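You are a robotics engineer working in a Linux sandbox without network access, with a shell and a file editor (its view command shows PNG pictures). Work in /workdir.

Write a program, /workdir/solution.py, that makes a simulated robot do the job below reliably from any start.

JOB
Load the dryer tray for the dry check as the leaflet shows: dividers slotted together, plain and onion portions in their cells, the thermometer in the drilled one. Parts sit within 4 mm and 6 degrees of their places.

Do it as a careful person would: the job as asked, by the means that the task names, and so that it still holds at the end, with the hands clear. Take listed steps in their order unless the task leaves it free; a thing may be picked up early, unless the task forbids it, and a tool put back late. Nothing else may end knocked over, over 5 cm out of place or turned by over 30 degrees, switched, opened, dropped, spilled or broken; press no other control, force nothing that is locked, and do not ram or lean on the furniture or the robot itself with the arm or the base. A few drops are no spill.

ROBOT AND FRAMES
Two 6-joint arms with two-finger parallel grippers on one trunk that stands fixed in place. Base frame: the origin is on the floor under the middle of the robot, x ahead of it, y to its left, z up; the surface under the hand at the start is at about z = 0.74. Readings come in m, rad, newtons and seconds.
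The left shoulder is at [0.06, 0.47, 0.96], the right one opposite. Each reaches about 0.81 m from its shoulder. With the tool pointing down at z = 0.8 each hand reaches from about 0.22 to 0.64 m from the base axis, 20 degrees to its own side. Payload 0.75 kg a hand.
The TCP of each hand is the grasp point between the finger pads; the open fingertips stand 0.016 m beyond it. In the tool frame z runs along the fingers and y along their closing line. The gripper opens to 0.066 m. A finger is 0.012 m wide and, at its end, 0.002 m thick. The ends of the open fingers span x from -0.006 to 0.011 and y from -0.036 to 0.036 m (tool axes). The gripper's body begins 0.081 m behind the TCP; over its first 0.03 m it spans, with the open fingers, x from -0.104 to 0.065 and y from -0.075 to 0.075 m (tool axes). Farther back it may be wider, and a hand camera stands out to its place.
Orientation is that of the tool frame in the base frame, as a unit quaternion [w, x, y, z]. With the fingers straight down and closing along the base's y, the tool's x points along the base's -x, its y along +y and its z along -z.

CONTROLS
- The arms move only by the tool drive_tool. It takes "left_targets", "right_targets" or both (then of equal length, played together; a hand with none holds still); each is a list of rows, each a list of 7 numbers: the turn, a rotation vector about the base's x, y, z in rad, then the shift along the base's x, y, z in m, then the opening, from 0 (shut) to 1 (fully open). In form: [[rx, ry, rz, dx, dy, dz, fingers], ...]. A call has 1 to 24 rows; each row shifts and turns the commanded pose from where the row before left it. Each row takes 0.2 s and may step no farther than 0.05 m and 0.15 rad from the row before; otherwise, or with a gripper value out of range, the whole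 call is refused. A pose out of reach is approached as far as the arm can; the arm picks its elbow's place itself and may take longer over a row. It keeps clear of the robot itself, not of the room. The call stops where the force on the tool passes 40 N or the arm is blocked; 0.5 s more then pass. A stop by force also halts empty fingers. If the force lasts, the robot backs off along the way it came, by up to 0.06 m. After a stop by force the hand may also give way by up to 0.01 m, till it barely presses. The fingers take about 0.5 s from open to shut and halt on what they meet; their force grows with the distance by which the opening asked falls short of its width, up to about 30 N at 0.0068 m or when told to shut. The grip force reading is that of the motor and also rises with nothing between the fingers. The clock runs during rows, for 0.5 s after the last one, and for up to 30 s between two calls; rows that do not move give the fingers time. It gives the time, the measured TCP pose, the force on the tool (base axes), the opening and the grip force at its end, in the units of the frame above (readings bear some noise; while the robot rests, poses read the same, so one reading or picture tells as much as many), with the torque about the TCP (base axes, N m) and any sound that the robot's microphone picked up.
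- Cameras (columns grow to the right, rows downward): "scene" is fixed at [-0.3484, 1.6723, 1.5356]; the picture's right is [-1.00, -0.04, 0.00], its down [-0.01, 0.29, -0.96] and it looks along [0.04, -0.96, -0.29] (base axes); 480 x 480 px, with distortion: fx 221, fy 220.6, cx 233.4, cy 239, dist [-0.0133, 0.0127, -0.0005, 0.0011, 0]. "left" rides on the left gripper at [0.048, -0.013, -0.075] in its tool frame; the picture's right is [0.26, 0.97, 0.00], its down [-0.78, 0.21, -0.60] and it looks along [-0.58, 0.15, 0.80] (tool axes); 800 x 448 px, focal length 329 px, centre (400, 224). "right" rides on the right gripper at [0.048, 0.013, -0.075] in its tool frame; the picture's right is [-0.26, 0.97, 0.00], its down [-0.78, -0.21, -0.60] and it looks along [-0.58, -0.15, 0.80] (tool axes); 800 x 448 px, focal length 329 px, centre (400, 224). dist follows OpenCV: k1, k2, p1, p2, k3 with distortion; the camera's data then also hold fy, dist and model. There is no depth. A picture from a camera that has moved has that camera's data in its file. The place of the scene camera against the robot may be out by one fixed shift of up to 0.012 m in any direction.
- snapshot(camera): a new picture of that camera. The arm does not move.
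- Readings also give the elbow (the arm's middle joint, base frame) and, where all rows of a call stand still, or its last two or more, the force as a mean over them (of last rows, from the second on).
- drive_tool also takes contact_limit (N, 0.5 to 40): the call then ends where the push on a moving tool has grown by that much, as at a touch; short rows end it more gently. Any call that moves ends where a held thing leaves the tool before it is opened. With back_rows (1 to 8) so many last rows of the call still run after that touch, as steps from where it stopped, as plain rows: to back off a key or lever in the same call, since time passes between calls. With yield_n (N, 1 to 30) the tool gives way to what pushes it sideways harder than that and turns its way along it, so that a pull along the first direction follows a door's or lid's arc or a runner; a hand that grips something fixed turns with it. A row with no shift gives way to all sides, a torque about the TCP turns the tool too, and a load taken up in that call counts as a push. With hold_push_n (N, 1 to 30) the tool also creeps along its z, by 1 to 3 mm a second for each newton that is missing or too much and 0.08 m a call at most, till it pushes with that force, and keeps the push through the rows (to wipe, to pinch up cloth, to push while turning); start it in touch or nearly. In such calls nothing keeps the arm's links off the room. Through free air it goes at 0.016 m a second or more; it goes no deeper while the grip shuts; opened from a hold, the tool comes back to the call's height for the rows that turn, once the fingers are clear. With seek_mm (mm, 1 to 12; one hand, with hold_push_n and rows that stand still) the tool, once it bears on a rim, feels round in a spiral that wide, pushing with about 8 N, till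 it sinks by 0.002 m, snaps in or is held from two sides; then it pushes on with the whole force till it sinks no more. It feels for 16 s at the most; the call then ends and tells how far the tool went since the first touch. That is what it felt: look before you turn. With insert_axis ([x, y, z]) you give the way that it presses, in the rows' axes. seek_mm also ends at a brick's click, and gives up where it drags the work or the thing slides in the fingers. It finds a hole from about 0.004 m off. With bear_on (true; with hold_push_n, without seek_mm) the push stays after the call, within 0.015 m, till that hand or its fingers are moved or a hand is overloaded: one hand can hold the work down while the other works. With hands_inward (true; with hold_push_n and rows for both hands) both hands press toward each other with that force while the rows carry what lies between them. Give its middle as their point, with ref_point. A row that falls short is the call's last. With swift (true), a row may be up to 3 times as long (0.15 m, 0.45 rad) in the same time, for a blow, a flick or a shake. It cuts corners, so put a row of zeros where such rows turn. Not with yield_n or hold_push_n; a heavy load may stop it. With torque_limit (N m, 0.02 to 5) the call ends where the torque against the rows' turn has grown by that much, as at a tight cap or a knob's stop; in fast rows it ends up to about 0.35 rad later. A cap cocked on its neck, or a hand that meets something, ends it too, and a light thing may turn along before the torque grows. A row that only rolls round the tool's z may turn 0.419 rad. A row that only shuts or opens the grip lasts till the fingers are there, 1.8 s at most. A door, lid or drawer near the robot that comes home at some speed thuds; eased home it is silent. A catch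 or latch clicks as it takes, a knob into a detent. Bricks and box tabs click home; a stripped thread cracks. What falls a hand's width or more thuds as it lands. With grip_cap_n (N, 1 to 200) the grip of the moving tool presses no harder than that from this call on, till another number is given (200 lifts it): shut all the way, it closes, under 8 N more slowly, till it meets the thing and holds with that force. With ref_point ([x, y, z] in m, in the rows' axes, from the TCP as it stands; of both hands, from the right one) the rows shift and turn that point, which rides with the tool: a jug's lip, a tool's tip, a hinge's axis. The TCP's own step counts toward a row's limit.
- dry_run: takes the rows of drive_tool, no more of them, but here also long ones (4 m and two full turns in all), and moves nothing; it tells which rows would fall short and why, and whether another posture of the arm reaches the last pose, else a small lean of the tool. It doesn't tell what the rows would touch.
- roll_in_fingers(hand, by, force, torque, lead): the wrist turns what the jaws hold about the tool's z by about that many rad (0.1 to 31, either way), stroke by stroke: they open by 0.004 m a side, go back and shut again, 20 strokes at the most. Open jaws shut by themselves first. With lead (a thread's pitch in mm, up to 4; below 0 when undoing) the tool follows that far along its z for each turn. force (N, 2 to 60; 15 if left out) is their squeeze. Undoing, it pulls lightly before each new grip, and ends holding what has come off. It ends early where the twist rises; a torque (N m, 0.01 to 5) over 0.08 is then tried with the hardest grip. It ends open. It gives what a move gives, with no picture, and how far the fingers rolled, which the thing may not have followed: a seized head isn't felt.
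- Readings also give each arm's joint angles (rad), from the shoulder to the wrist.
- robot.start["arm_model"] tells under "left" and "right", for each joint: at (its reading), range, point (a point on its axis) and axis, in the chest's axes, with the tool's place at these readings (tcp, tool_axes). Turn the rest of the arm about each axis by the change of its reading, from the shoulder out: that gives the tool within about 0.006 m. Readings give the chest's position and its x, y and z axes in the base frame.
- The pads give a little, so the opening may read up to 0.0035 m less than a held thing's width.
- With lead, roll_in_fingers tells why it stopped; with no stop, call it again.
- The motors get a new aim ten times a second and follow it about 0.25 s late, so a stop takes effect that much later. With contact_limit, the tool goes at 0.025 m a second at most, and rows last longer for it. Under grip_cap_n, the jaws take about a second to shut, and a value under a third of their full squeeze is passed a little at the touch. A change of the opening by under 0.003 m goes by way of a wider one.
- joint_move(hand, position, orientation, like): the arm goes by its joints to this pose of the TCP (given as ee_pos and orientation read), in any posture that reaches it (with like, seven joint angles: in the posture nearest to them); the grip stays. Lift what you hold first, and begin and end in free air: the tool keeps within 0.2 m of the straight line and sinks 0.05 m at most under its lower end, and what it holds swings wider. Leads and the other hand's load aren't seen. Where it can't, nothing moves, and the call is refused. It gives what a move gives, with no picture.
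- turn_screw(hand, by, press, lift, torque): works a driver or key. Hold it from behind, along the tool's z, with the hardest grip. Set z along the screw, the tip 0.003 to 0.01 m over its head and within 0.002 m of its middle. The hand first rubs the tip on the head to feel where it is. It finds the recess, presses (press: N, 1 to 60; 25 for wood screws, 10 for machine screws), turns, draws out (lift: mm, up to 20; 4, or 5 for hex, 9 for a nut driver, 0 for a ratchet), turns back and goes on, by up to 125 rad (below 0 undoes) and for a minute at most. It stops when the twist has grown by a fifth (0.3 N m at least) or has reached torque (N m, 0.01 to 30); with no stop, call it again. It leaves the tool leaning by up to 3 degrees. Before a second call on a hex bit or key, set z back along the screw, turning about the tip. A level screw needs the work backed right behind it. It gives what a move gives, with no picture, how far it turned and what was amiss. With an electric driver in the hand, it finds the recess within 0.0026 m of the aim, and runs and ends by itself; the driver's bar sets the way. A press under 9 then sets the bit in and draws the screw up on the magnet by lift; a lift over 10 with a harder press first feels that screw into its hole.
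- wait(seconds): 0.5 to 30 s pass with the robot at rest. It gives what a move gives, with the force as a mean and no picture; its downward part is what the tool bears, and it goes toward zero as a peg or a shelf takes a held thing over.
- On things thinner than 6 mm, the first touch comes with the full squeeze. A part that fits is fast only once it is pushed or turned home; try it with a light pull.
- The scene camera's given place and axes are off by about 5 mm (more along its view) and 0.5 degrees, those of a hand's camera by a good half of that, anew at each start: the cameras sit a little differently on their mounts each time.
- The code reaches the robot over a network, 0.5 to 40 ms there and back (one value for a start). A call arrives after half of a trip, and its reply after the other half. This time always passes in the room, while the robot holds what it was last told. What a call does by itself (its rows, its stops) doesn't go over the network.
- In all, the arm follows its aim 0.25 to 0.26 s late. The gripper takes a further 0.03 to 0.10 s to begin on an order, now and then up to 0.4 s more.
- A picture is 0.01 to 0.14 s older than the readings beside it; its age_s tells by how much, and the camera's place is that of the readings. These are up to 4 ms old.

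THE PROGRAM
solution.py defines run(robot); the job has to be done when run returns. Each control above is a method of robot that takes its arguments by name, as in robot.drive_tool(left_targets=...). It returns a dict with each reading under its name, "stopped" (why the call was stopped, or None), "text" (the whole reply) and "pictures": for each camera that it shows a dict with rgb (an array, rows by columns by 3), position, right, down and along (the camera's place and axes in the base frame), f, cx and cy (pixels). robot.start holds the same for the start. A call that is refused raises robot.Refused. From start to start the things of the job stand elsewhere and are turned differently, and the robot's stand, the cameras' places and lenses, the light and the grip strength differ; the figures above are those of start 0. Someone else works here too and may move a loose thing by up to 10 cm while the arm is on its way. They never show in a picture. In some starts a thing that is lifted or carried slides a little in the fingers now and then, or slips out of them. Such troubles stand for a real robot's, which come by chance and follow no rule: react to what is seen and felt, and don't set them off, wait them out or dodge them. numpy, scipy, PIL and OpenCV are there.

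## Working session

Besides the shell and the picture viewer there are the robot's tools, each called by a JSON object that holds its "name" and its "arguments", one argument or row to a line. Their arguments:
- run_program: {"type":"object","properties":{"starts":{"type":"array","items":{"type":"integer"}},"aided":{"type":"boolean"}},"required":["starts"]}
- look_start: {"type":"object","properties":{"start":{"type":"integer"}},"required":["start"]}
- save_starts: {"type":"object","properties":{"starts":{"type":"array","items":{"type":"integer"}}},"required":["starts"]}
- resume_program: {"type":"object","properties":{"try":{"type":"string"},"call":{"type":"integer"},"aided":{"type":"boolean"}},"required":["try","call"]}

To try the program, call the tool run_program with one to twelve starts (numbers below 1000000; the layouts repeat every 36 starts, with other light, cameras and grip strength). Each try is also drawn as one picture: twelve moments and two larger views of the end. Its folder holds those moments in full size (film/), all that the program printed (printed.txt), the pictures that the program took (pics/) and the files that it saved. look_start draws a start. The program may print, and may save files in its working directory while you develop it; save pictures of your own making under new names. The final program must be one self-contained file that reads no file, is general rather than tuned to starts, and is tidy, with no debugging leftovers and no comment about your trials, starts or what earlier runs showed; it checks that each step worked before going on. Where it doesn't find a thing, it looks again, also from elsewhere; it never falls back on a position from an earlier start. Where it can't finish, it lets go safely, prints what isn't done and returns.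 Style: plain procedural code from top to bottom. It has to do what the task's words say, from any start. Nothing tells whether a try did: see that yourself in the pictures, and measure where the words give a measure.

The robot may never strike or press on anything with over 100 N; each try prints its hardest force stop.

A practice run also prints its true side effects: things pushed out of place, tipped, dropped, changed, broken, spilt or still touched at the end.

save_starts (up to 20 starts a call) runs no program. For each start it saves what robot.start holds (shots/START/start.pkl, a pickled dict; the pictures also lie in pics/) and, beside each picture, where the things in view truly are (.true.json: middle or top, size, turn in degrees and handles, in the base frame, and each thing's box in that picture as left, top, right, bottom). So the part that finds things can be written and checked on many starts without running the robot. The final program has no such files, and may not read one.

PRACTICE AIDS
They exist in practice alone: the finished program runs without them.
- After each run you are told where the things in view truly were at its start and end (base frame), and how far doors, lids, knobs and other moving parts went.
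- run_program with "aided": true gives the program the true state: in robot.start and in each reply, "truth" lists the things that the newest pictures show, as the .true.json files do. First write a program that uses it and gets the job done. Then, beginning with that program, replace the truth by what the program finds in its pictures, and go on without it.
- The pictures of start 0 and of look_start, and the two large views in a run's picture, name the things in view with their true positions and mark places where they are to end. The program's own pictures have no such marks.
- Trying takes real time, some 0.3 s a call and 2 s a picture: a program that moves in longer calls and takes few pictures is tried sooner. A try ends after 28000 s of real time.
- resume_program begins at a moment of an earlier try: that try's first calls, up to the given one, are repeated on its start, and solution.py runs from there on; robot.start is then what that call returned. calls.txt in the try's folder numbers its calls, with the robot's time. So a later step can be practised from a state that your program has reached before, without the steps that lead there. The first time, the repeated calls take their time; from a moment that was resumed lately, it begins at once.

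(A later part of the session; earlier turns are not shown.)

```bash
cd /workdir && cat src/e_find.py src/ef_thermo.py
```

```text
# ------------------------------------------------------------------ finding things

COUNTS = {"long": 1, "cross": 4, "portion": 10}
CELL = 0.002
WORK_AREA = np.array([[0.2, -0.72], [0.9, 0.72]])
LYING = np.array([0.02, 0.02, 1e-4, 1e-4, 1e-4, 0.2])
ASLANT = np.array([0.02, 0.02, 0.002, 0.05, 0.05, 0.2])


def plan_view(views, maps, masks, height):
    """Maps made from the pictures, laid on a level plane and blended; rows run along y. Unseen cells are NaN."""
    xs, ys = np.meshgrid(*[np.arange(low, high, CELL) for low, high in WORK_AREA.T])
    points = np.c_[xs.ravel(), ys.ravel(), np.full(xs.size, height)]
    total, weights = np.zeros(xs.shape), np.zeros(xs.shape)
    for view, values, mask in zip(views, maps, masks):
        camera = camera_in(view)
        pixels, depths = pixels_of(view.arm, camera, points)
        pixels = np.where(depths[:, None] > 0.03, pixels, -9).reshape(*xs.shape, 2)
        ranges = np.linalg.norm(points - camera[:3, 3], axis=1).reshape(xs.shape)
        weight = (sample(mask, pixels) > 250) * (camera[2, 3] - height) ** 2 / ranges**3
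        total += weight * sample(values, pixels) / 255
        weights += weight
    return np.float32(np.where(weights > 0.15, total / np.maximum(weights, 1e-9), np.nan))


def colour_plan(views, colour, height):
    return plan_view(views, [colours_of(view)[colour] for view in views], map(clear_of_fingers, views), height)


def best_rectangle(plan, size, rim, yaws):
    """The rectangle that is fullest of the colour while its rim is emptiest: score, x, y and yaw."""
    side, best = int(np.hypot(*plan.shape)), (-1.0, 0.0, 0.0, 0.0)
    inner = np.maximum(np.round(np.array(size) / CELL / 2).astype(int) * 2 - 1, 1)
    outer = inner + 2 * round(rim / CELL)
    filled, middle = np.nan_to_num(plan, nan=0.3), np.array(plan.shape[::-1]) / 2
    for yaw in yaws:
        axes = about(2, yaw)[:2, :2]
        warp = np.c_[axes, middle - axes @ (side / 2, side / 2)]
        turned = cv2.warpAffine(filled, warp, (side, side), flags=cv2.INTER_LINEAR | cv2.WARP_INVERSE_MAP)
        core, whole = (cv2.boxFilter(turned, -1, tuple(map(int, box)), normalize=False) for box in (inner, outer))
        _, score, _, spot = cv2.minMaxLoc(core / float(inner.prod()) - (whole - core) / float(outer.prod() - inner.prod()))
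        if score > best[0]:
            best = (score, *(WORK_AREA[0] + CELL * (warp @ (*spot, 1))), yaw)
    return best


def outline_cells(pose, size):
    return np.int32((place_of(pose, CORNERS[[0, 2, 6, 4]] * size)[:, :2] - WORK_AREA[0]) / CELL + 0.5)


def area_of(plan, pose, size):
    return cv2.fillConvexPoly(np.zeros_like(plan), outline_cells(pose, size), 1)


def find_all(w, views, name, count):
    """Find up to `count` things of a kind that are not yet known."""
    shape = KINDS[name]
    plan = colour_plan(views, shape.colour, BOARD_TOP + shape.size[2] - 0.004)
    size = shape.size[:2] if name == "portion" else (shape.size[0], 0.005)
    yaws = np.radians(np.arange(0, 180, {"long": 1, "cross": 2, "portion": 5}[name]))
    found, known = [], [thing for thing in w.things if thing.kind.colour == shape.colour and thing.hand is None]
    while len(found) < count:
        for thing in known + found:
            cv2.fillConvexPoly(plan, outline_cells(thing.pose, thing.kind.size + 0.008), 0)
        score, x, y, yaw = best_rectangle(plan, size, 0.014, yaws)
        if score < 0.35:
            break
        reach = 12 if shape.colour == "blue" else 0
        poses = [flat(x, y, 0, yaw) @ shift(CELL * along) for along in range(-reach, reach + 1)]
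        pose = max(poses, key=lambda pose: np.nansum(plan * area_of(plan, pose, shape.size + 0.002)))
        found.append(new_thing(name, resting(w, name, *pose[:2, 3], yaw)))
    return found


def find_board(views):
    green = cv2.morphologyEx(np.uint8(colour_plan(views, "green", BOARD_TOP) > 0.5), cv2.MORPH_OPEN, np.ones((7, 7)))
    _, labels, stats, _ = cv2.connectedComponentsWithStats(green)
    large = np.flatnonzero(stats[:, cv2.CC_STAT_AREA] > 0.01 / CELL**2)
    cells = np.argwhere(np.isin(labels, large[large > 0]))
    if not len(cells):
        raise Trouble("the board is not in view")
    middle, (length, width), angle = cv2.minAreaRect(np.float32(cells[:, ::-1]))
    yaw = np.radians(angle + 90 * (width > length))
    return new_thing("board", flat(*(WORK_AREA[0] + CELL * np.array(middle)), BOARD_TOP - 0.004, yaw))


def find_tray(w, views):
    plan = sum(colour_plan(views, colour, BOARD_TOP + 0.015) for colour in ("grey", "brown"))
    plan *= area_of(plan, w.board.pose, w.board.kind.size)
    score, x, y, yaw = best_rectangle(plan, KINDS["tray"].size[:2], 0.02, np.radians(np.arange(60, 121, 2)))
    if score < 0.4:
        raise Trouble("the tray is not in view")
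    return new_thing("tray", flat(x, y, BOARD_TOP + 0.0105, yaw - np.pi))


def find_stand(w, views):
    plan = colour_plan(views, "dark", BOARD_TOP + 0.008)
    plan *= area_of(plan, w.board.pose, w.board.kind.size)
    for thing in w.things[1:]:
        cv2.fillConvexPoly(plan, outline_cells(thing.pose, thing.kind.size + 0.008), 0)
    score, x, y, _ = best_rectangle(plan, (0.04, 0.04), 0.01, [0.0])
    return [new_thing("stand", shift(x, y, BOARD_TOP + 0.013))] if score > 0.3 else []


def calibrate(w, views):
    """Find the board, the tray and the dividers, and calibrate both arms against them."""
    for arm in w.arms.values():
        arm.offsets, arm.base, arm.mount = np.zeros(6), arm.given_base, arm.given_mount
        arm.gains = white_balance([view.rgb for view in views if view.arm is arm])
    w.things, fingers = [], [new_thing("fingers", np.eye(4), hand) for hand in HANDS]
    fit(w, views, [], fingers, (0.005, 0.003, 0.001), calibrate=True)
    w.board = find_board(views)
    w.things = [w.board]
    fit(w, views, [(w.board, LYING)], fingers, (0.04, 0.03, 0.02, 0.01, 0.005), calibrate=True)
    w.tray = find_tray(w, views)
    w.things.append(w.tray)
    fit(w, views, [(thing, LYING) for thing in w.things], fingers, (0.015, 0.008, 0.004), calibrate=True)
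    for name, count in COUNTS.items():
        w.things += find_all(w, views, name, count)
    for doubts in ((0.006, 0.004), (0.003, 0.002), (0.001,)):
        fit(w, views, [(thing, LYING) for thing in w.things], fingers, doubts, calibrate=True)
        for thing in w.things[2:]:
            thing.pose = resting(w, thing.name, *thing.pose[:2, 3], yaw_of(thing.pose))
    w.things += find_stand(w, views)


# ------------------------------------------------------------------ finding the thermometer

DIAL_RADIUS, DIAL_HALF, STEM_RADIUS, STEM_END = 0.0144, 0.0045, 0.0013, 0.0365


def clear_of_known(w, view, others=()):
    """A mask of the pixels that show neither the fingers, nor a known thing, nor the board's edge, nor other boxes."""
    mask, camera, parts = clear_of_fingers(view), camera_in(view), np.linspace(0, 1, 9)
    rim = [block(0.9, 0.001, 0.008, y=y) for y in (-0.1875, 0.1875)] + [block(0.001, 0.375, 0.008, x=x)
                                                                        for x in (-0.45, 0.45)]
    boxes = [*others, *((w.board.pose, edge) for edge in rim)]
    boxes += [(pose_in(w, view, thing), solid) for thing in w.things[1:] if thing.name != "thermometer"
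              for solid in thing.kind.solids]
    for pose, (low, high) in boxes:
        points = low - 0.002 + np.array(list(itertools.product(parts, parts, (0, 1)))) * (high - low + 0.004)
        pixels, depths = pixels_of(view.arm, camera, place_of(pose, points))
        if (depths > 0.02).sum() > 2:
            cv2.fillConvexPoly(mask, cv2.convexHull(np.int32(pixels[depths > 0.02])), 0)
    return cv2.erode(mask, np.ones((3, 3), np.uint8))


def edge_field(view, blur):
    """Each pixel's edge as a vector: its length up to one for strength, its angle twice the edge's."""
    logs = cv2.GaussianBlur(np.log(np.float32(view.rgb) + 12), (0, 0), blur)
    x, y = cv2.Sobel(logs, -1, 1, 0) / 8, cv2.Sobel(logs, -1, 0, 1) / 8
    field = np.dstack([(x * x - y * y).sum(axis=2), (2 * x * y).sum(axis=2)])
    slope = np.sqrt(np.linalg.norm(field, axis=2, keepdims=True)) + 1e-6
    return field / (slope * (slope + np.float32(0.06 / blur)))


def thermometer_outline(eye, middles, axes):
    """For many poses: points on the dial's and the stem's edges, their directions, and which are visible."""
    sight = eye - middles
    above = (sight * axes).sum(axis=1)[:, None]
    toward = unit(sight - above * axes + 1e-9)
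    middles, axes, toward = middles[:, None], axes[:, None], toward[:, None]
    across = np.cross(axes, toward)
    angles = np.linspace(0, 2 * np.pi, 14, endpoint=False)[:, None]
    out, tangent = np.cos(angles) * toward + np.sin(angles) * across, np.cos(angles) * across - np.sin(angles) * toward
    depths = np.linspace(DIAL_HALF + 0.003, STEM_END - 0.003, 8)
    aside = np.linalg.norm(sight - above * axes[:, 0], axis=1)[:, None]
    shown = (above < 0) | ((depths - DIAL_HALF) * aside > DIAL_RADIUS * (above + depths))
    parts = []
    for side in (-1, 1):
        parts += [(middles + side * DIAL_HALF * axes + DIAL_RADIUS * out, tangent,
                   (side * above > DIAL_HALF) | (np.cos(angles.T) * aside > DIAL_RADIUS)),
                  (middles - depths[:, None] * axes + side * STEM_RADIUS * across, axes.repeat(8, axis=1), shown),
                  (middles + side * DIAL_RADIUS * across + [[-0.002], [0.002]] * axes, axes.repeat(2, axis=1),
                   (aside > np.abs(above) / 2).repeat(2, axis=1))]
    return [np.concatenate(part, axis=1) for part in zip(*parts)]


def edge_match(view, field, middles, axes):
    """How well the picture's edges bear out each of many poses of the thermometer, and how much of it is in view."""
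    camera = inverse(camera_in(view))
    points, directions, visible = thermometer_outline(np.zeros(3), place_of(camera, middles), axes @ camera[:3, :3].T)
    slopes = points[..., :2] / np.maximum(points[..., 2:], 0.01)
    x, y = np.moveaxis(unit(directions[..., :2] - slopes * directions[..., 2:] + 1e-9), -1, 0)
    edges = sample(field, view.arm.centre + view.arm.focal * slopes)
    match = edges[..., 0] * (y * y - x * x) - edges[..., 1] * 2 * x * y
    return (visible * match).mean(axis=1), (visible * edges.any(axis=2)).mean(axis=1)


def match_thermometer(views, masks, middles, axes, restrain):
    """Breed the best of many guesses at the dial's middle and axis; `restrain` mends them and gives their costs.

    Returns the best one's score, the share of its edges in view that match, and its pose.
    """
    chance = np.random.default_rng(0)
    for blur, spreads in ((1.8, (0.002, 0.0015)), (1.3, (0.0012, 0.0009, 0.0006)), (0.9, (0.0004, 0.0002, 0.0001))):
        fields = [edge_field(view, blur) * (mask[..., None] > 0) for view, mask in zip(views, masks)]
        for spread in spreads:
            costs = restrain(middles, axes)
            scores, shown = np.mean([edge_match(*pair, middles, axes) for pair in zip(views, fields)], axis=0)
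            best = np.argsort(costs - scores)[:10 + int(40000 * spread)]
            parents = chance.choice(best, 800)
            middles = np.r_[middles[best], middles[parents] + chance.normal(0, spread, (800, 3))]
            axes = np.r_[axes[best], unit(axes[parents] + chance.normal(0, 50 * spread, (800, 3)))]
    pose = flat(*middles[0], np.arctan2(axes[0, 1], axes[0, 0])) @ about(1, np.arccos(np.clip(axes[0, 2], -1, 1)))
    return scores[best[0]], scores[best[0]] / (shown[best[0]] + 0.05), pose


def match_again(w, views, thing, doubt):
    """Update the thermometer near where it is thought to be; the doubt is along its holder's axes."""
    holder = np.eye(4) if thing.hand is None else tool_pose(w.arms[thing.hand])
    expected, chance = holder @ thing.pose, np.random.default_rng(0)
    middle, axis, inward = expected[:3, 3], expected[:3, 2], holder[:3, :3]

    def restrain(middles, axes):
        steps = np.clip(np.c_[(middles - middle) @ inward, np.cross(axis, axes) @ inward] / doubt, -3, 3)
        middles[:] = middle + (steps * doubt)[:, :3] @ inward.T
        axes[:] = unit(axis + np.cross((steps * doubt)[:, 3:] @ inward.T, axis))
        return 0.004 * (steps**2).sum(axis=1)

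    guesses = chance.normal(0, 1.3 * doubt, (5000, 6))
    _, thing.seen, pose = match_thermometer(views, [clear_of_fingers(view) for view in views], middle + guesses[:, :3] @ inward.T,
                                            unit(axis + np.cross(guesses[:, 3:] @ inward.T, axis)), restrain)
    step = np.r_[pose[:3, 3] - middle, np.cross(axis, pose[:3, 2])]
    thing.pose, thing.ends_seen = inverse(holder) @ nudged(expected, step), 1.0
    w.measured = [SimpleNamespace(view=view, thermometer=True) for view in views]  # dev


def dial_height(tilt):
    """How high the dial's middle is over the surface that it rests on."""
    return DIAL_RADIUS * np.sin(tilt) + DIAL_HALF * np.abs(np.cos(tilt))


def match_lying(w, views, masks, spot, reach):
    """Match a thermometer that lies near a spot: flat on its face, on its side, or propped on an edge."""
    def rest(middles, axes, least, most):
        """Keep the tilts between two bounds, and the dials' lowest points near the surface under them."""
        tilts = np.clip(np.arccos(axes[:, 2]), *np.radians([least, most]))
        axes[:] = np.c_[np.sin(tilts)[:, None] * unit(axes[:, :2]), np.cos(tilts)]
        beyond = (np.abs(place_of(inverse(w.board.pose), middles)[:, :2]) - w.board.kind.size[:2] / 2).max(axis=1)
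        floor = np.clip(middles[:, 2] - dial_height(tilts), np.where(beyond < -DIAL_RADIUS, BOARD_TOP, TABLE_TOP) - 0.001,
                        np.where(beyond < DIAL_RADIUS, BOARD_TOP, TABLE_TOP) + 0.001 + heap)
        middles[:, 2] = floor + dial_height(tilts)
        return 0

    chance, results, heap = np.random.default_rng(0), [], 0.025 * over_tray(w, *spot[:2])
    for least, most, count, favour in ((179.9, 180, 1500, 1.1), (45, 110, 9000, 1.0), (110, 175, 4000, 0.9)):
        tilts, yaws = np.radians(chance.uniform(least, most, count)), chance.uniform(0, 2 * np.pi, count)
        middles = spot + chance.uniform((-reach, -reach, -0.016), (reach, reach, 0.009 + heap), (count, 3))
        axes = np.c_[np.sin(tilts) * np.cos(yaws), np.sin(tilts) * np.sin(yaws), np.cos(tilts)]
        score, share, pose = match_thermometer(views, masks, middles, axes, lambda m, a: rest(m, a, least, most))
        results.append((favour * score, share, pose))
    w.results = results  # dev
    return max(results, key=lambda result: result[0])


def centre_on_hole(view, portion):
    """Shift a picture's camera so that the drilled portion's hole lies where it shows. Returns whether it shows."""
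    grid = np.stack(np.meshgrid(*[np.arange(-0.018, 0.0181, 0.0005)] * 2, [0.011]), axis=-1)[:, :, 0]
    pixels = pixels_of(view.arm, camera_in(view), place_of(portion.pose, grid.reshape(-1, 3)))[0].reshape(73, 73, 2)
    red, free = sample(view.rgb, pixels)[..., 0], sample(clear_of_fingers(view), pixels) > 250
    if free.mean() < 0.5:
        return False
    dark = np.float32(ramp(red / np.median(red[free]), 0.5, 0.3)) * free
    spot = grid[cv2.minMaxLoc(cv2.GaussianBlur(dark, (0, 0), 7))[3][::-1]]
    near = np.linalg.norm(grid - spot, axis=2) < 0.008
    if (dark * near).sum() < 200 or free[near].mean() < 0.9:
        return False
    view.slack[:2] -= portion.pose[:2, :2] @ np.average(grid[near], axis=0, weights=dark[near])[:2]
    return True


def odd_spots(w, views, count):
    """The spots with the most edges that nothing known explains, or where something covers a loaded portion."""
    strengths = [255 * ramp(np.linalg.norm(edge_field(view, 1.2), axis=2), 0.15, 0.45) for view in views]
    masks = [clear_of_known(w, view, surroundings(w)) for view in views]
    plan = np.nan_to_num(plan_view(views, strengths, masks, BOARD_TOP + 0.004))
    plan *= area_of(plan, shift(0.1) @ w.board.pose, np.array([1.17, 0.59, 0]))
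    covered = np.nan_to_num(1 - colour_plan(views, "brown", TRAY_FLOOR + 0.024))
    for thing in w.things:
        if thing.name == "portion" and thing.in_tray:
            plan += covered * area_of(plan, thing.pose, thing.kind.size - 0.012)
    plan = cv2.GaussianBlur(plan, (0, 0), 0.009 / CELL)
    spots = []
    for _ in range(count):
        cell = cv2.minMaxLoc(plan)[3]
        cv2.circle(plan, cell, int(0.04 / CELL), 0, -1)
        spots.append(np.r_[WORK_AREA[0] + CELL * np.array(cell), BOARD_TOP + 0.008])
    return spots


def best_views(views, point, count):
    return sorted(views, key=lambda view: -sight_quality(view, point))[:count]


def sight_quality(view, point):
    """How well a picture shows a point: more for near and steep, zero if it is out of sight."""
    camera = camera_in(view)
    pixels, depths = pixels_of(view.arm, camera, point + 0.012 * CORNERS * (2, 2, 0))
    sight = camera[:3, 3] - point
    shown = (sample(clear_of_fingers(view), pixels) > 250) & (depths > 0.03)
    return shown.mean() ** 2 * sight[2] / np.linalg.norm(sight) ** 3
```

```bash
cd /workdir && cat src/f_plan.py src/g_look.py
```

```text
# ------------------------------------------------------------------ choosing grips and viewpoints

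FINGERTIP, PINCH = 0.016, 0.010
HOVER, CLOSE, ENTRY = 0.062, 0.04, 0.022
CARRY_HEIGHT, MEETING_HEIGHT = 0.82, 0.99
OPENINGS = {"portion": FULL_OPENING, "cross": 0.02, "long": 0.02, "tray": 0.02, "stem": 0.018, "dial": 0.046, "side": 0}
TWO_HANDED = ("long", "tray")
BODY_POINTS = np.array(list(itertools.product(np.linspace(-0.104, 0.065, 9), np.linspace(-0.075, 0.075, 7),
                                              (-0.081, -0.111))))


def finger_points(width):
    return np.array([(x * (0.007 + 0.2 * depth) + 0.001, side * (width / 2 + out * (0.002 + 0.41 * depth)),
                      FINGERTIP - depth) for depth in (0, 0.005, 0.01, 0.016, 0.024, 0.035, 0.05)
                     for x in (-1, -0.33, 0.33, 1) for side in (-1, 1) for out in (0, 1)])


def hand_points(width):
    return np.vstack([finger_points(width), BODY_POINTS, BODY_POINTS * (0.7, 0.9, 2)])


def hand_boxes(tool, width):
    """A gripper's fingers, body and wrist, as boxes with their poses."""
    return [(tool, block(0.05, width + 0.05, 0.07, x=0.005, z=-0.046)),
            (tool, block(0.169, 0.15, 0.03, x=-0.0195, z=-0.096)), (tool, block(0.14, 0.13, 0.15, x=0.01, z=-0.186))]


def boxes_of(things):
    return [(thing.pose, solid) for thing in things if thing.hand is None for solid in thing.kind.solids]


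def room_boxes(w, left_out=None):
    """The table, what stands behind the board, and the things, as boxes with their poses."""
    return ([(np.eye(4), block(4, 4, 0.2, z=TABLE_TOP - 0.1))] + surroundings(w)
            + boxes_of(thing for thing in w.things if thing is not left_out))


def obstacles(boxes):
    """Boxes as their inverse poses and half sizes."""
    return (np.array([inverse(pose @ shift(*corners.mean(axis=0))) for pose, corners in boxes]),
            np.array([(corners[1] - corners[0]) / 2 for _, corners in boxes]))


def clearance(around, points):
    """The least distance from the points to the obstacles; below zero they are inside."""
    poses, halves = around
    beyond = np.abs(points @ poses[:, :3, :3].transpose(0, 2, 1) + poses[:, None, :3, 3]) - halves[:, None]
    return (np.linalg.norm(np.maximum(beyond, 0), axis=2) + np.minimum(beyond.max(axis=2), 0)).min()


def crowding(around, tool, width):
    """A cost for the gripper's coming too near to anything at this pose."""
    return (max(0, 0.004 - clearance(around, place_of(tool, finger_points(width)))) * 1500
            + max(0, 0.012 - clearance(around, place_of(tool, BODY_POINTS))) * 2000)


def drawn_back(tools, height):
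    """Tool poses drawn back from a grip till they are this much higher, with the grip well in the camera's view."""
    tools, aside = tools.copy(), 0.014
    depths = (height - aside * tools[..., 2:3, 0]) / tools[..., 2:3, 2]
    tools[..., :3, 3] += aside * tools[..., :3, 0] + depths * tools[..., :3, 2]
    return tools


def lifted(pose, height=CARRY_HEIGHT):
    return shift(z=height - pose[2, 3]) @ pose


def pinches(spots):
    """Grips across a thing's y at spots (x, y, lowest point of the fingers, cost) and at any lean:
    the tool's poses in the thing's frame, and their costs."""
    tools, costs = [], []
    for (x, y, z, cost), flip, lean in itertools.product(spots, (0, np.pi), np.radians(np.arange(-35, 51, 5))):
        height = z + (FINGERTIP - PINCH) * np.cos(lean) + 0.007 * abs(np.sin(lean))
        tools.append(flat(x, y, height, flip) @ about(1, np.pi - lean) @ shift(z=-PINCH))
        costs.append(cost)
    return np.array(tools), np.array(costs)


def round_grips(spots, angles):
    """Grips across the thermometer's axis at spots (z, depth in the fingers, cost), from all sides and at these angles
    (degrees, cost) to that axis: the tool's poses in its frame, and their costs."""
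    choices = list(itertools.product(spots, angles, np.radians(np.arange(0, 360, 15))))
    return (np.array([flat(0, 0, z, spin) @ about(1, np.radians(angle)) @ shift(z=depth - FINGERTIP)
                      for (z, depth, _), (angle, _), spin in choices]),
            np.array([spot[2] + angle[1] for spot, angle, _ in choices]))


def pokes(x, y):
    """Shut fingers with their tips at a spot beside a thing, from all sides and at any lean:
    the tool's poses in its frame, and their costs."""
    choices = list(itertools.product((-0.004, -0.001, 0.002), np.radians(np.arange(0, 360, 15)),
                                     np.radians(np.arange(0, 51, 5))))
    return (np.array([flat(x, y, z + 0.007 * np.sin(lean), heading) @ about(1, np.pi - lean) @ shift(z=-FINGERTIP)
                      for z, heading, lean in choices]), np.array([300 * (z + 0.004) for z, _, _ in choices]))


def both_ways(offsets):
    return sorted({sign * offset for offset in offsets for sign in (-1, 1)})


GRIPS = {
    "portion": pinches([(x, 0, z, 5000 * x**2 + 200 * (z + 0.006)) for x in both_ways((0, 0.008, 0.016, 0.026, 0.033, 0.039))
                        for z in (-0.006, -0.001)]),
    "cross": pinches([(x, 0, -0.004, 1200 * x**2) for x in both_ways((0.017, 0.023, 0.03, 0.04, 0.05, 0.06))]),
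    "long": pinches([(x, 0, -0.004, 10 * abs(abs(x) - 0.19)) for x in both_ways((0.11, 0.19, 0.215))]),
    "tray": pinches([(x, -0.098, 0.001, 10 * abs(abs(x) - 0.2)) for x in both_ways((0.1, 0.2, 0.22))]),
    "stem": round_grips([(-0.027, 0.007, 0), (-0.022, 0.004, 1), (-0.018, 0.003, 2)],
                        [(angle, (angle / 80) ** 4) for angle in range(-100, 101, 10)]),
    "dial": round_grips([(0, 0.008, 0), (0, 0.003, 1)], [(angle, 0) for angle in range(0, 360, 10)]),
}


def plan_grip(thing, part, start, goal, arm, around, limit, choices=None):
    """The cheapest grip with which an arm takes a thing by this part from the start to the goal: its cost and pose."""
    tools, costs = choices or GRIPS[part]
    for pose in (start, goal):
        heights = (pose @ tools)[:, 2, :3]
        leans = np.arctan2(-heights[:, 0], -heights[:, 2])
        costs = np.where(np.abs(leans - 0.13) < 0.92, costs + 2 * (leans - 0.1) ** 2 + 10 * heights[:, 1] ** 2, np.inf)
    tools, costs = tools[costs < limit], costs[costs < limit]
    way = [nudged(start, share * step_between(start, goal)) for share in np.linspace(0, 1, 7)]
    way = [start, *(way if part in ("tray", "side") else map(lifted, way)), goal]
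    q = joints_for(arm, np.array([drawn_back(start @ tools, HOVER), *(pose @ tools for pose in way),
                                  drawn_back(goal @ tools, HOVER)]))
    margins = np.minimum(q - JOINT_LOW, JOINT_HIGH - q).min(axis=(0, 2))
    usable = (margins > 0) & (np.abs(np.diff(q, axis=0)).max(axis=(0, 2)) < 1.2)
    if part in TWO_HANDED:
        usable &= (tools[:, :3, 3] @ start[1, :3]) * arm.side > 0
    costs = costs + 20 * np.maximum(0.12 - margins, 0) + 5 * np.maximum(STRETCHED_ELBOW - 0.07 - q[..., 2].min(axis=0), 0)
    costs, best = np.where(usable, costs, np.inf), None
    for i in np.argsort(costs)[:150]:
        if costs[i] >= limit:
            break
        cost = costs[i] + sum(crowding(around, pose @ tools[i], OPENINGS[part])
                              for pose in ([start] if part == "tray" else [start, goal]))
        if part in ("stem", "side"):
            cost += 2 * crowding(obstacles([(np.eye(4), thing.kind.solids[0])]), tools[i], OPENINGS[part])
        if cost < limit:
            limit, best = cost, (cost, tools[i])
    return best


def new_plan(thing, part, grips, end, cost, askew=np.eye(4)):
    """How to move a thing: the part to hold it by, the tools' poses in its frame by hand, its end pose, the cost,
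    and how it lies askew to those grips before the fingers shut."""
    return SimpleNamespace(thing=thing, part=part, grips=grips, end=end, cost=cost, askew=askew)


def plan_move(w, thing, start, goal=None, limit=25.0):
    """The cheapest plan to move a thing or, without a goal, to lift it. Dividers and portions may end
    either way round, and a portion may be gripped a little rolled, which reaches farther."""
    around, best = obstacles(room_boxes(w, thing)), None
    rolls = (0, -0.11, 0.11, -0.2, 0.2) if thing.name == "portion" else [0]
    parts = ("stem", "dial") if thing.name == "thermometer" else [thing.name]
    flips, holders = [0] if goal is None or thing.name == "thermometer" else (0, np.pi), list(zip(HANDS))
    if thing.name in TWO_HANDED:
        flips, holders = [np.pi * (goal is not None and goal[:3, 0] @ start[:3, 0] < 0)], [HANDS]
    for roll, part, flip, hands in itertools.product(rolls, parts, flips, holders):
        held, extra = start @ about(0, roll), 200 * roll**2
        end = held if goal is None else goal @ about(2, flip)
        grips = [plan_grip(thing, part, held, end, w.arms[hand], around, limit - extra) for hand in hands]
        if all(grips):
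            limit = extra + max(cost for cost, _ in grips)
            best = new_plan(thing, part, {hand: tool for hand, (_, tool) in zip(hands, grips)}, end, limit, about(0, roll))
    return best


def body_points(thing, pose):
    """Points in the lower half of a thing at this pose."""
    return place_of(pose, list(itertools.product(np.linspace(-0.5, 0.5, 9), (-0.5, 0, 0.5), (-0.5, 0))) * thing.kind.size)


def plan_push(w, thing):
    """The cheapest push beside one end of a portion that turns it about its other end till it can be gripped.
    A push toward the robot costs more, as the portion may catch on the board's edge."""
    start, best, limit = flat(*thing.pose[:3, 3], yaw_of(thing.pose)), None, 80.0
    around, hand = obstacles(room_boxes(w, thing)), "left" if thing.pose[1, 3] > w.tray.pose[1, 3] else "right"
    room = min(clearance(around, body_points(thing, start)), 0.002) - 0.002
    for x, y, out in itertools.product((-1, 1), (-1, 1), (0.04, 0.049)):
        choices = pokes(0.035 * x, out * y)
        for angle in (0.35, 0.6, 0.85, 1.1):
            end = start @ shift(-0.04 * x) @ about(2, -x * y * angle) @ shift(0.04 * x)
            if clearance(around, body_points(thing, end)) < room:
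                break
            stroke = place_of(end, (0.035 * x, (out - 0.007) * y, 0)) - place_of(start, (0.035 * x, out * y, 0))
            push = plan_grip(thing, "side", start, shift(*stroke) @ start, w.arms[hand], around, 20, choices)
            cost = push and push[0] + 1000 * (out - 0.04) + 15 * (stroke[0] < 0)
            grip = push and plan_move(w, thing, resting(w, thing.name, *end[:2, 3], yaw_of(end)), None, (limit - cost) / 2)
            if grip:
                limit = cost + 2 * grip.cost
                best = new_plan(thing, "side", {hand: push[1]}, end, limit, inverse(thing.pose) @ start)
                best.stroke = stroke
    return best


def plan_offer(w, thing, start):
    """The left hand's best grip on the stem of the thermometer where it lies."""
    best = plan_grip(thing, "stem", start, start, w.arms["left"], obstacles(room_boxes(w, thing)), 25)
    return best and new_plan(thing, "stem", {"left": best[1]}, start, best[0])


def plan_entry(w, thing, goal):
    """The right hand's grip on the dial for standing the thermometer at the goal. It leans, to see the stem."""
    for heading in np.radians([10, 25, -5, 40, -20]):
        tool = flat(*goal[:3, 3], heading) @ about(1, np.pi - 0.52) @ shift(z=0.008 - FINGERTIP)
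        if joint_margin(w.arms["right"], np.array([tool, drawn_back(tool, HOVER)])).min() > 0.05:
            return new_plan(thing, "dial", {"right": inverse(goal) @ tool}, goal, 0)
    raise Trouble("the hole is out of reach")


def plan_meeting(w, stem_grip, dial_grip):
    """Poses in which the left hand holds out the thermometer by its stem and the right one takes its dial."""
    spins = np.array([about(2, spin) for spin in np.radians(np.arange(0, 360, 15))])
    options = []
    for heading, tilt in itertools.product(np.radians(np.arange(-150, -29, 15)), np.radians(np.arange(45, 136, 15))):
        pose = flat(w.tray.pose[0, 3] - 0.18, 0, MEETING_HEIGHT, heading) @ about(1, tilt)
        ranked = []
        for arm, grip in zip(w.arms.values(), (stem_grip, dial_grip)):
            tools = pose @ spins @ grip
            margins = np.minimum(joint_margin(arm, tools), joint_margin(arm, tools @ shift(z=-HOVER)))
            costs = 20 * np.maximum(0.25 - margins, 0) + 0.3 * (joints_for(arm, tools)[:, 3:] - (0, 1.3, 0)) ** 2 @ (1, 1, 1)
            lowest = (hand_points(0.046) @ tools[:, 2, :3].T).min(axis=0) + tools[:, 2, 3]
            usable = (margins > 0.03) & (lowest > CARRY_HEIGHT + 0.03)
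            ranked.append([(costs[i] + tools[i, 2, 2], tools[i]) for i in np.argsort(costs) if usable[i]][:4])
        options += [(a + b, left, right) for (a, left), (b, right) in itertools.product(*ranked)]
    for _, left, right in sorted(options, key=lambda option: option[0]):
        if min(clearance(obstacles(hand_boxes(a, 0.046)), place_of(b, hand_points(0.046)[len(finger_points(0)):]))
               for a, b in ((left, right), (right, left))) > 0.04:
            return left, right
    raise Trouble("the hands cannot meet")


def viewpoint(w, arm, target, heading, tilt, distance, others=()):
    """A free pose from which an arm's camera sees the target past the fingertips, as nearly as can be along
    this heading, tilt from the vertical and distance. Other boxes may be in the way. Returns its cost, too."""
    sight = arm.mount[:3, :3] @ unit(np.array([0, -0.38, 1]))
    changes = np.array(list(itertools.product(np.radians(np.arange(-180, 180, 15)),
                                              np.radians(np.arange(-50, 21, 10)), (0, 0.04, 0.08, 0.14))))
    tools = np.array([flat(*target, heading + swing) @ about(1, np.pi + 0.26 - tilt - lean)
                      @ shift(*-(arm.mount[:3, 3] + (distance + farther) * sight)) for swing, lean, farther in changes])
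    costs = np.abs(changes) @ (1, 1.3, 8) + 4 * np.maximum(STRETCHED_ELBOW - joints_for(arm, tools)[:, 2], 0)
    costs = np.where(joint_margin(arm, tools) > 0.03, costs, np.inf)
    around = obstacles(room_boxes(w) + list(others))
    for i in np.argsort(costs)[:np.isfinite(costs).sum()]:
        if clearance(around, place_of(tools[i], hand_points(FULL_OPENING))) > 0.025:
            return costs[i], tools[i]
    return np.inf, None


# ------------------------------------------------------------------ keeping track of things

SURVEY = [(0.30, 0.33, 0.98, 0, -5), (0.36, 0.54, 0.98, 0, -5), (0.55, 0.54, 0.96, 0, 0), (0.54, 0.33, 0.96, 0, 0),
          (0.52, 0.40, 0.93, -100, -10), (0.45, 0.24, 0.87, -85, 20), (0.37, 0.15, 0.85, -15, 25),
          (0.47, 0.16, 0.92, 0, -10), (0.40, 0.14, 0.88, 85, -15), (0.42, 0.30, 0.94, 50, 10)]
SLID = np.array([0.003, 0.003, 1e-4, 1e-4, 1e-4, 0.008])
KNOWN = np.array([0.0003, 0.0003, 1e-4, 1e-4, 1e-4, 0.001])
RELEASED = np.array([0.001, 0.001, 1e-4, 1e-4, 1e-4, 0.02])
STILL = np.array([0.003, 0.003, 1e-4, 1e-4, 1e-4, 0.04])
PLACED = np.array([0.005, 0.005, 0.003, 0.05, 0.05, 0.06])
FALLEN = np.array([0.02, 0.02, 0.012, 0.25, 0.25, 0.2])
HELD = np.array([0.004, 0.0006, 0.003, 0.012, 0.06, 0.012])


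def parking(arm):
    return flat(0.3, 0.52 * arm.side, 0.95, 0) @ about(1, np.pi)


def park_others(w, busy, arch=0.04):
    """Take the hands that are not busy to their own sides, one after the other."""
    for hand, arm in w.arms.items():
        if hand not in busy and np.linalg.norm(miss_of(w, {hand: parking(arm)})) > 0.05:
            travel(w, {hand: parking(arm)}, arch)


def go_to(w, goals):
    """Take empty, open hands to these poses, once any other hand is out of the way."""
    for arm in w.arms.values():
        arm.fingers = 1.0
    park_others(w, goals)
    travel(w, goals)


def survey(w, again):
    """Pictures of the whole table from both hands; each time again from somewhat other places."""
    views, chance = [], np.random.default_rng(again)
    for spot in SURVEY:
        x, y, z, yaw, lean = spot + min(again, 1) * chance.uniform((-0.04, 0, 0, -20, -6), (0, 0.04, 0.03, 20, 6))
        travel(w, {hand: flat(x, y * arm.side, z, np.radians(yaw) * arm.side) @ about(1, np.pi - np.radians(lean))
                   for hand, arm in w.arms.items()}, 0.04 * (not views))
        views += [look(w, hand, SURVEYING) for hand in HANDS]
    return views


def look_around(w, target, tilt=0.5, distance=0.22):
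    """Three pictures of a spot from different sides, by the hand on its side."""
    arm = w.arms["left" if target[1] > 0 else "right"]
    views, outward = [], np.arctan2(*(target - arm.base[:3, 3])[1::-1])
    for swing in (-1.1, 0, 1.1):
        _, tool = viewpoint(w, arm, target, outward + swing, tilt, distance)
        if tool is not None:
            go_to(w, {arm.name: tool})
            views.append(look(w, arm.name))
    return views


def sort_portion(thing, views):
    """Tell onion from plain by its yellower brown and its pale flakes, and the drilled one by its dark middle."""
    middle = place_of(thing.pose, (0, 0, 0.011))
    top = np.stack(np.meshgrid(np.arange(-36, 37), np.arange(-20, 21), [11]), axis=-1).reshape(-1, 3) / 1000
    for view in best_views(views, middle, 1):
        pixels = pixels_of(view.arm, camera_in(view), place_of(thing.pose, top))[0].reshape(41, 73, 2)
        free = sample(clear_of_fingers(view), pixels) > 250
        red, green, blue = np.moveaxis((sample(view.rgb, pixels) + 4) * view.arm.gains, 2, 0)
        if free.mean() > 0.5 and free[15:26, 31:42].all() and sight_quality(view, middle) > thing.sighting:
            flakes = np.percentile(np.log(green / cv2.medianBlur(np.uint8(np.clip(green, 1, 255)), 13))[free], 97)
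            yellow = np.median(np.log(green**2 / red / blue)[free])
            hole = cv2.blur(green, (5, 5))[17:24, 33:40].min() / np.median(green[8:33, 24:49])
            thing.sort = "drilled" if hole < 0.5 else "onion" if flakes + 2 * yellow > 0.34 else "plain"
            thing.sighting = sight_quality(view, middle)
            thing.features = flakes + 2 * yellow, hole  # dev


def refit(w, views, thing, doubt, doubts=(0.008, 0.005, 0.003, 0.0015, 0.001)):
    """Update a thing from the pictures; the tray and its contents count as one piece.

    That piece is trusted to stay under a portion. Dividers shove it about, the cross ones the long one on its own.
    """
    contents = [other for other in w.things if other.in_tray and other is not thing and other.name in COUNTS]
    if thing.name == "thermometer":
        match_again(w, views, thing, doubt)
    elif thing is w.tray:
        fit(w, views, [(thing, doubt)], contents, doubts)
    elif not over_tray(w, *where(w, thing)[:2, 3]):
        fit(w, views, [(thing, doubt)], doubts=doubts)
    else:
        fit(w, views, [(thing, doubt), (w.tray, KNOWN if thing.name == "portion" else SLID)], contents, doubts,
            unseen=w.tray if thing.name == "cross" and contents else None)
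        matched = [(other.seen - 0.25) * other.shown for other in contents or [w.tray]]
        if sum(matched) < -10:
            w.subject = w.tray
            raise Trouble("the tray is not where it was")


def locate(w, views, thing):
    """Update a thing that lies flat or, if that matches the pictures clearly better, aslant on others."""
    thing.in_tray = False
    expected = thing.pose
    refit(w, views, thing, PLACED if len(views) < 3 else FALLEN, (0.012, 0.008, 0.005, 0.003, 0.0015, 0.001))
    aslant, matched = thing.pose, thing.seen
    note(w, "aslant", thing, step_between(expected, thing.pose), matched)
    thing.pose = resting(w, thing.name, *expected[:2, 3], yaw_of(expected))
    refit(w, views, thing, LYING)
    note(w, "level", thing, step_between(expected, thing.pose), thing.seen)
    rise = place_of(aslant, CORNERS * thing.kind.size)[:, 2].max() - thing.pose[2, 3] - thing.kind.size[2] / 2
    if matched > thing.seen + 0.1 and rise > 0.003:
        thing.pose, thing.seen = aslant, matched
    thing.in_tray = over_tray(w, *thing.pose[:2, 3])


def find_thermometer(w, spots):
    """Look closely at these spots till one shows the thermometer lying there. Returns it, if found."""
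    for spot in spots:
        views = look_around(w, spot, 0.6, 0.17)
        if len(views) > 1:
            on_tray = over_tray(w, *spot[:2])
            masks = [clear_of_fingers(view) if on_tray else clear_of_known(w, view) for view in views]
            score, share, pose = match_lying(w, views, masks, spot, 0.018)
            note(w, "spot", views, spot, pose)
            if score > (0.27 if on_tray else 0.18):
                w.things.append(new_thing("thermometer", pose))
                return w.things[-1]
    return None


def seek_thermometer(w):
    """Find the thermometer anew: where it was last, then round there, then all over the table."""
    last, thing = the(w, "thermometer"), None
    if last:
        forget(w, last)
        spot = np.r_[last.pose[:2, 3], BOARD_TOP + 0.008]
        thing = find_thermometer(w, [spot]) or find_thermometer(w, odd_spots(w, look_around(w, spot, distance=0.26), 2))
    if thing is None:
        w.surveys += 1
        thing = find_thermometer(w, odd_spots(w, survey(w, w.surveys), 4))
    if thing is None:
        raise Trouble("cannot find the thermometer")
    return thing


def missing(w):
    counts = {name: count - sum(thing.name == name for thing in w.things) for name, count in COUNTS.items()}
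    return {name: count for name, count in counts.items() if count > 0}


def forget(w, thing):
    w.things = [other for other in w.things if other is not thing]


def borne_out(thing):
    """Whether the last pictures matched a thing; a divider in the tray may lie in the portions' shade."""
    return thing.seen > (0.27 if thing.in_tray and thing.name != "portion" else 0.45) and thing.ends_seen > 0.45


def take_stock(w, views):
    """Update all that the pictures show well: forget what they belie, and find what is missing."""
    known = [thing for thing in w.things if thing.name in COUNTS]
    well_shown = [max(sight_quality(view, thing.pose[:3, 3]) for view in views) > 4 for thing in known]
    fit(w, views, [(w.tray, SLID)] + [(thing, STILL) for thing, well in zip(known, well_shown) if well],
        [thing for thing, well in zip(known, well_shown) if not well], (0.006, 0.004, 0.0025, 0.0015, 0.001))
    for thing in [thing for thing, well in zip(known, well_shown) if well and thing.shown > 60 and not borne_out(thing)]:
        confirm(w, views, thing)
    for name, count in missing(w).items():
        covered = [new_thing(name, place) for place in open_places(w, name)[0]] if name in STEPS else []
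        for thing in find_all(w, views, name, count + 4) + covered:
            if name in missing(w):
                w.things.append(thing)
                confirm(w, views, thing)
    for thing in w.things:
        if thing.name == "portion" and not thing.handled:
            sort_portion(thing, views)


def confirm(w, views, thing):
    """Find a thing near where it is thought to be, or forget it."""
    locate(w, views, thing)
    note(w, "found", thing)
    thing.inspected = False
    if not borne_out(thing) or thing.shown < 90:
        forget(w, thing)


def find_again(w, lost=None):
    """Look for what is missing: first round where a lost thing was, then all over the table."""
    if lost:
        views = look_around(w, np.r_[lost.pose[:2, 3], BOARD_TOP], distance=0.26)
        confirm(w, views, lost)
        take_stock(w, views)
    for _ in range(2):
        if missing(w):
            w.surveys += 1
            take_stock(w, survey(w, w.surveys))
    if missing(w):
        raise Trouble("cannot find every " + " and ".join(missing(w)))
```

```bash
cd /workdir && cat src/h_handle.py
```

```text
# ------------------------------------------------------------------ picking and placing

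ROUGHLY, AFLOAT = 0.006, 0.0025
WIDTHS = {"portion": (0.05, 0.0615), "cross": (0.0008, 0.006), "long": (0.0008, 0.006), "tray": (0.002, 0.012),
          "stem": (0.0006, 0.005), "dial": (0.026, 0.032), "side": (-0.004, 0.004)}
ENTRIES = {"long": ENTRY, "cross": 0.013, "portion": ENTRY, "thermometer": 0.021}
TRIES = ((0, 0), (0, 0.0022), (0, -0.0022), (0.002, 0), (-0.002, 0))


def holds(w, plan):
    low, high = WIDTHS[plan.part]
    return all(low <= w.arms[hand].width <= high for hand in plan.grips)


def check_grip(w, plan):
    if not holds(w, plan):
        raise Trouble(f"the {plan.thing.name} is not in the fingers")


def squared(grip, planned):
    """A tool's pose in a thing's frame, once the fingers have centred the thing and turned it square."""
    closing = planned[:3, 1]
    return nudged(grip, np.r_[closing * (closing @ (planned - grip)[:3, 3]), np.cross(grip[:3, 1], closing)])


def tools_for(plan, pose):
    """The poses of the hands that put the thing at this pose."""
    return {hand: pose @ grip for hand, grip in plan.grips.items()}


def take_hold(w, plan):
    """Look at the thing from close by, then close the fingers on it."""
    thing, hands = plan.thing, list(plan.grips)
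    goals = tools_for(plan, thing.pose @ plan.askew)
    go_to(w, {hand: drawn_back(tool, HOVER) for hand, tool in goals.items()})
    line(w, {hand: drawn_back(tool, CLOSE) for hand, tool in goals.items()}, 0.012, rest=2)
    views, expected, sort = [look(w, hand) for hand in hands], thing.pose, thing.sort
    refit(w, views, thing, KNOWN if thing.in_tray and thing.inspected else SLID if len(hands) > 1 else STILL)
    note(w, "before", thing, step_between(expected, thing.pose))
    if thing.seen < (0.15 if thing.name == "thermometer" else 0.35) or thing.ends_seen < 0.3:
        raise Trouble(f"the {thing.name} is not where it was")
    if thing.name == "portion" and not thing.handled:
        sort_portion(thing, views)
        if thing.sort != sort:
            raise Trouble(f"the portion is {thing.sort}, not {sort}")
    for hand in hands:
        w.arms[hand].fingers = OPENINGS[plan.part] / FULL_OPENING
    goals = tools_for(plan, thing.pose @ plan.askew)
    settle(w, raised(goals, ENTRY), 0.0012)
    line(w, goals, 0.008, touching=True)
    note(w, "down", thing, miss_of(w, goals))
    if 0.003 < np.linalg.norm(miss_of(w, goals)) < 0.009:
        for hand in hands:
            w.arms[hand].play = np.clip(w.arms[hand].play, -1, 1)
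        line(w, goals, 0.008, touching=True)
        note(w, "down again", thing, miss_of(w, goals))
    if np.linalg.norm(miss_of(w, goals)) > 0.006:
        raise Trouble(f"the fingers are held up on their way to the {thing.name}")
    set_fingers(w, hands, 0)
    note(w, "shut", thing, miss_of(w, goals))
    thing.handled, thing.inspected, thing.tolerance, w.finished = thing.handled + 1, False, ROUGHLY, False
    check_grip(w, plan)
    thing.pose = thing.pose @ plan.askew
    plan.grips = {hand: squared(inverse(thing.pose) @ tool_pose(w.arms[hand]), grip) for hand, grip in plan.grips.items()}


def let_go(w, plan):
    """Open the fingers and draw them back. Returns pictures of the thing from there."""
    thing, hands = plan.thing, list(plan.grips)
    thing.pose, thing.hand = where(w, thing), None
    set_fingers(w, hands, OPENINGS[plan.part])
    tools = {hand: tool_pose(w.arms[hand]) for hand in hands}
    line(w, raised(tools, ENTRY + 0.004), 0.013, rest=0)
    for hand in hands:
        w.arms[hand].fingers = 1.0
    line(w, {hand: drawn_back(tool, HOVER) for hand, tool in tools.items()}, 0.02, rest=3)
    return [look(w, hand) for hand in hands]


def watchers_for(w, hand, target):
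    """Bring the other hand's camera to where it sees the target from its own side. Returns that hand, if any."""
    other = w.arms[HANDS[hand == "left"]]
    _, tool = viewpoint(w, other, target, -other.side * np.pi / 2, 1.0, 0.22,
                        hand_boxes(tool_pose(w.arms[hand]), w.arms[hand].width))
    if tool is None:
        return []
    travel(w, {other.name: tool})
    return [other.name]


def see_held(w, plan, watchers, base=None):
    """Find how the thing sits in the fingers, as against what it is going onto; it may have slid or swung in them."""
    check_grip(w, plan)
    thing, held, doubt = plan.thing, plan.thing.pose, HELD
    views = [look(w, hand) for hand in plan.grips] + [look(w, hand, WATCHING) for hand in watchers]
    if base and base.sort == "drilled":
        views, doubt = [view for view in views if centre_on_hole(view, base)], HELD * (1, 3, 1, 1, 1, 1)
        note(w, "hole", [(view.arm.name, mm(view.slack[:2])) for view in views])
        if not views:
            raise Trouble("the hole is not where it was")
    if thing.name in TWO_HANDED:
        refit(w, views, thing, KNOWN)
        note(w, "held", thing, step_between(held, thing.pose))
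        return
    for along, swing in itertools.product((0, -0.012, 0.012), (0, -0.2, 0.2)):
        thing.pose = shift(along, 0, PINCH) @ about(1, swing) @ shift(z=-PINCH) @ held
        refit(w, views, thing, doubt)
        note(w, "held", thing, step_between(held, thing.pose))
        if thing.seen > (0.2 if thing.name == "thermometer" else 0.55) and thing.ends_seen > 0.5:
            plan.grips = {thing.hand: inverse(thing.pose)}
            return
    thing.pose = held
    raise Trouble(f"the {thing.name} sits badly in the fingers")


def set_down(w, plan, base, place):
    """Lower the held thing to a place in the base thing's frame, or just beside, till it sits.
    Returns any hand that watches."""
    thing, watchers = plan.thing, []
    line(w, tools_for(plan, lifted(base.pose @ place)), 0.025, rest=0)
    line(w, tools_for(plan, shift(z=0.03) @ base.pose @ place), 0.012, rest=2)
    if base.sort in ("long", "drilled"):
        watchers = watchers_for(w, thing.hand, where(w, thing)[:3, 3] - (0, 0, 0.03 * (base.sort == "drilled")))
    for aside in TRIES:
        see_held(w, plan, watchers, base)
        goals = tools_for(plan, shift(*aside) @ base.pose @ place)
        if thing.name == "cross":
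            line(w, raised(goals, ENTRY), 0.008)
        settle(w, raised(goals, ENTRIES[thing.name]))
        note(w, "entry", thing, miss_of(w, raised(goals, ENTRIES[thing.name])))
        line(w, goals, 0.006, touching=True)
        miss = miss_of(w, goals)
        note(w, "lower", thing, miss)
        if miss[2] > -0.005:
            goals = tools_for(plan, base.pose @ place)
            if thing.name != "thermometer" and np.abs(miss_of(w, goals)[:2]).max() > 0.0012:
                settle(w, raised(goals, AFLOAT - min(miss[2], 0)), 0.0011)
                note(w, "lower again", thing, miss_of(w, goals))
            return watchers
        line(w, raised(goals, 0.032), 0.012, rest=2)
    raise Trouble(f"the {thing.name} does not go down into its place")


def back_off(w, hand):
    """Open a hand in the air and draw it back along its fingers."""
    set_fingers(w, [hand], w.arms[hand].width + 0.016)
    line(w, {hand: tool_pose(w.arms[hand]) @ shift(z=-0.03)}, 0.012, rest=0)
    w.arms[hand].fingers = 1.0
    line(w, {hand: tool_pose(w.arms[hand]) @ shift(0.014, 0, -0.04)}, 0.02, rest=3)


def hand_over(w, plan, onward):
    """Pass the thermometer from the left hand, which holds its stem, to the right hand, which takes its dial."""
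    thing, left, right = plan.thing, w.arms["left"], w.arms["right"]
    offer, take = plan_meeting(w, plan.grips["left"], onward.grips["right"])
    grip = plan.grips["left"] @ inverse(offer) @ take
    line(w, {"left": lifted(tool_pose(left), MEETING_HEIGHT)}, 0.025, rest=0)
    travel(w, {"left": offer}, arch=0)
    travel(w, {"right": where(w, thing) @ grip @ shift(0.014, 0, -HOVER)}, arch=0.02)
    try:
        see_held(w, plan, ["right"])
        goal = where(w, thing) @ grip
        right.fingers = OPENINGS["dial"] / FULL_OPENING
        line(w, {"right": goal @ shift(z=-0.025)}, 0.012)
        settle(w, {"right": goal}, 0.0013, axes=3)
        note(w, "meet", thing, miss_of(w, {"right": goal}))
        set_fingers(w, ["right"], 0)
        note(w, "shut", thing, miss_of(w, {"right": goal}))
        check_grip(w, onward)
    except Trouble:
        back_off(w, "right")
        raise
    taken = onward.grips["right"] @ inverse(grip) @ squared(inverse(where(w, thing)) @ tool_pose(right), grip)
    thing.pose, thing.hand = inverse(taken), "right"
    plan.part, plan.grips, plan.end = "dial", {"right": taken}, onward.end
    back_off(w, "left")
    see_held(w, plan, ["left"])
    park_others(w, ["right"], arch=0)
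    travel(w, {"right": lifted(plan.end @ taken, MEETING_HEIGHT)}, arch=0)


def put_back(w, plan, origin):
    """Return a held thing to where it lay. A thermometer that has changed hands is set down before the tray."""
    held = where(w, plan.thing)
    line(w, tools_for(plan, lifted(held, max(held[2, 3], CARRY_HEIGHT))), 0.016)
    if plan.thing.name == "thermometer":
        if plan.end[2, 2] - origin[2, 2] > 0.3:
            origin = frame(plan.end[:3, :3], (w.tray.pose[0, 3] - 0.18, -0.05, BOARD_TOP + STEM_END + 0.002))
        travel(w, tools_for(plan, lifted(origin, MEETING_HEIGHT)), arch=0)
    for pose in (lifted(origin), origin):
        line(w, tools_for(plan, pose), 0.016, touching=True)


def carry(w, plan, base, onward=None):
    """Pick a thing up and set it down at the end of the plan, or of an onward plan for the other hand.
    That end rides with the base thing."""
    thing, hand = plan.thing, next(iter(plan.grips))
    place = inverse(base.pose) @ (onward or plan).end
    take_hold(w, plan)
    origin = thing.pose
    thing.pose, thing.hand, thing.in_tray = inverse(plan.grips[hand]), hand, False
    try:
        line(w, tools_for(plan, lifted(origin)), 0.016, rest=0)
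        check_grip(w, plan)
        if onward:
            hand_over(w, plan, onward)
        watchers = set_down(w, plan, base, place)
    except Trouble:
        park_others(w, plan.grips, arch=0)
        if holds(w, plan):
            put_back(w, plan, origin)
        raise
    views = let_go(w, plan) + [look(w, hand, WATCHING) for hand in watchers]
    park_others(w, plan.grips)
    if thing.name == "portion":
        thing.pose = resting(w, thing.name, *thing.pose[:2, 3], yaw_of(thing.pose))
        refit(w, views, thing, RELEASED, (0.004, 0.002, 0.001))
    if thing.name in ("long", "cross") or thing.name == "portion" and not borne_out(thing):
        locate(w, views, thing)
    thing.in_tray = over_tray(w, *thing.pose[:2, 3])
    note(w, "placed", thing, step_between(base.pose @ place, thing.pose))
    if thing.name != "thermometer" and thing.seen < 0.4:
        raise Trouble(f"the {thing.name} is not where it was put")


def slide(w, plan):
    """Shift the tray on the board, or a thing by a little in the tray, by as much as the plan says."""
    thing, change = plan.thing, inverse(plan.thing.pose) @ plan.end
    take_hold(w, plan)
    end = thing.pose @ change
    goals = raised(tools_for(plan, end), AFLOAT * (thing is not w.tray))
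    settle(w, goals, touching=thing is w.tray)
    note(w, "slid", thing, miss_of(w, goals))
    move_to(w, thing, shift(*-miss_of(w, goals)[:2]) @ end)
    refit(w, let_go(w, plan), thing, LYING if thing is w.tray else KNOWN, (0.012, 0.008, 0.004, 0.002, 0.001))
    note(w, "slid to", thing, step_between(end, thing.pose))
    if thing.seen < 0.3:
        raise Trouble(f"the {thing.name} is not where it was put")


def push_round(w, plan):
    """Turn a portion where it lies with the tips of the shut fingers, and find it again."""
    thing = plan.thing
    take_hold(w, plan)
    for share in (1, 0.85):
        line(w, tools_for(plan, shift(*share * plan.stroke) @ thing.pose), 0.006)
    thing.pose = resting(w, thing.name, *plan.end[:2, 3], yaw_of(plan.end))
    let_go(w, plan)
    find_again(w, thing)


def withdraw(w):
    """Let go of everything and raise the hands."""
    for thing in w.things:
        thing.pose, thing.hand = where(w, thing), None
    for hand, arm in w.arms.items():
        tool = tool_pose(arm)
        if arm.fingers < 1 or tool[2, 3] < CARRY_HEIGHT:
            set_fingers(w, [hand], arm.width + 0.016)
            line(w, {hand: shift(z=max(CARRY_HEIGHT + 0.01 - tool[2, 3], 0.02)) @ tool}, 0.016)
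            set_fingers(w, [hand], FULL_OPENING)
```

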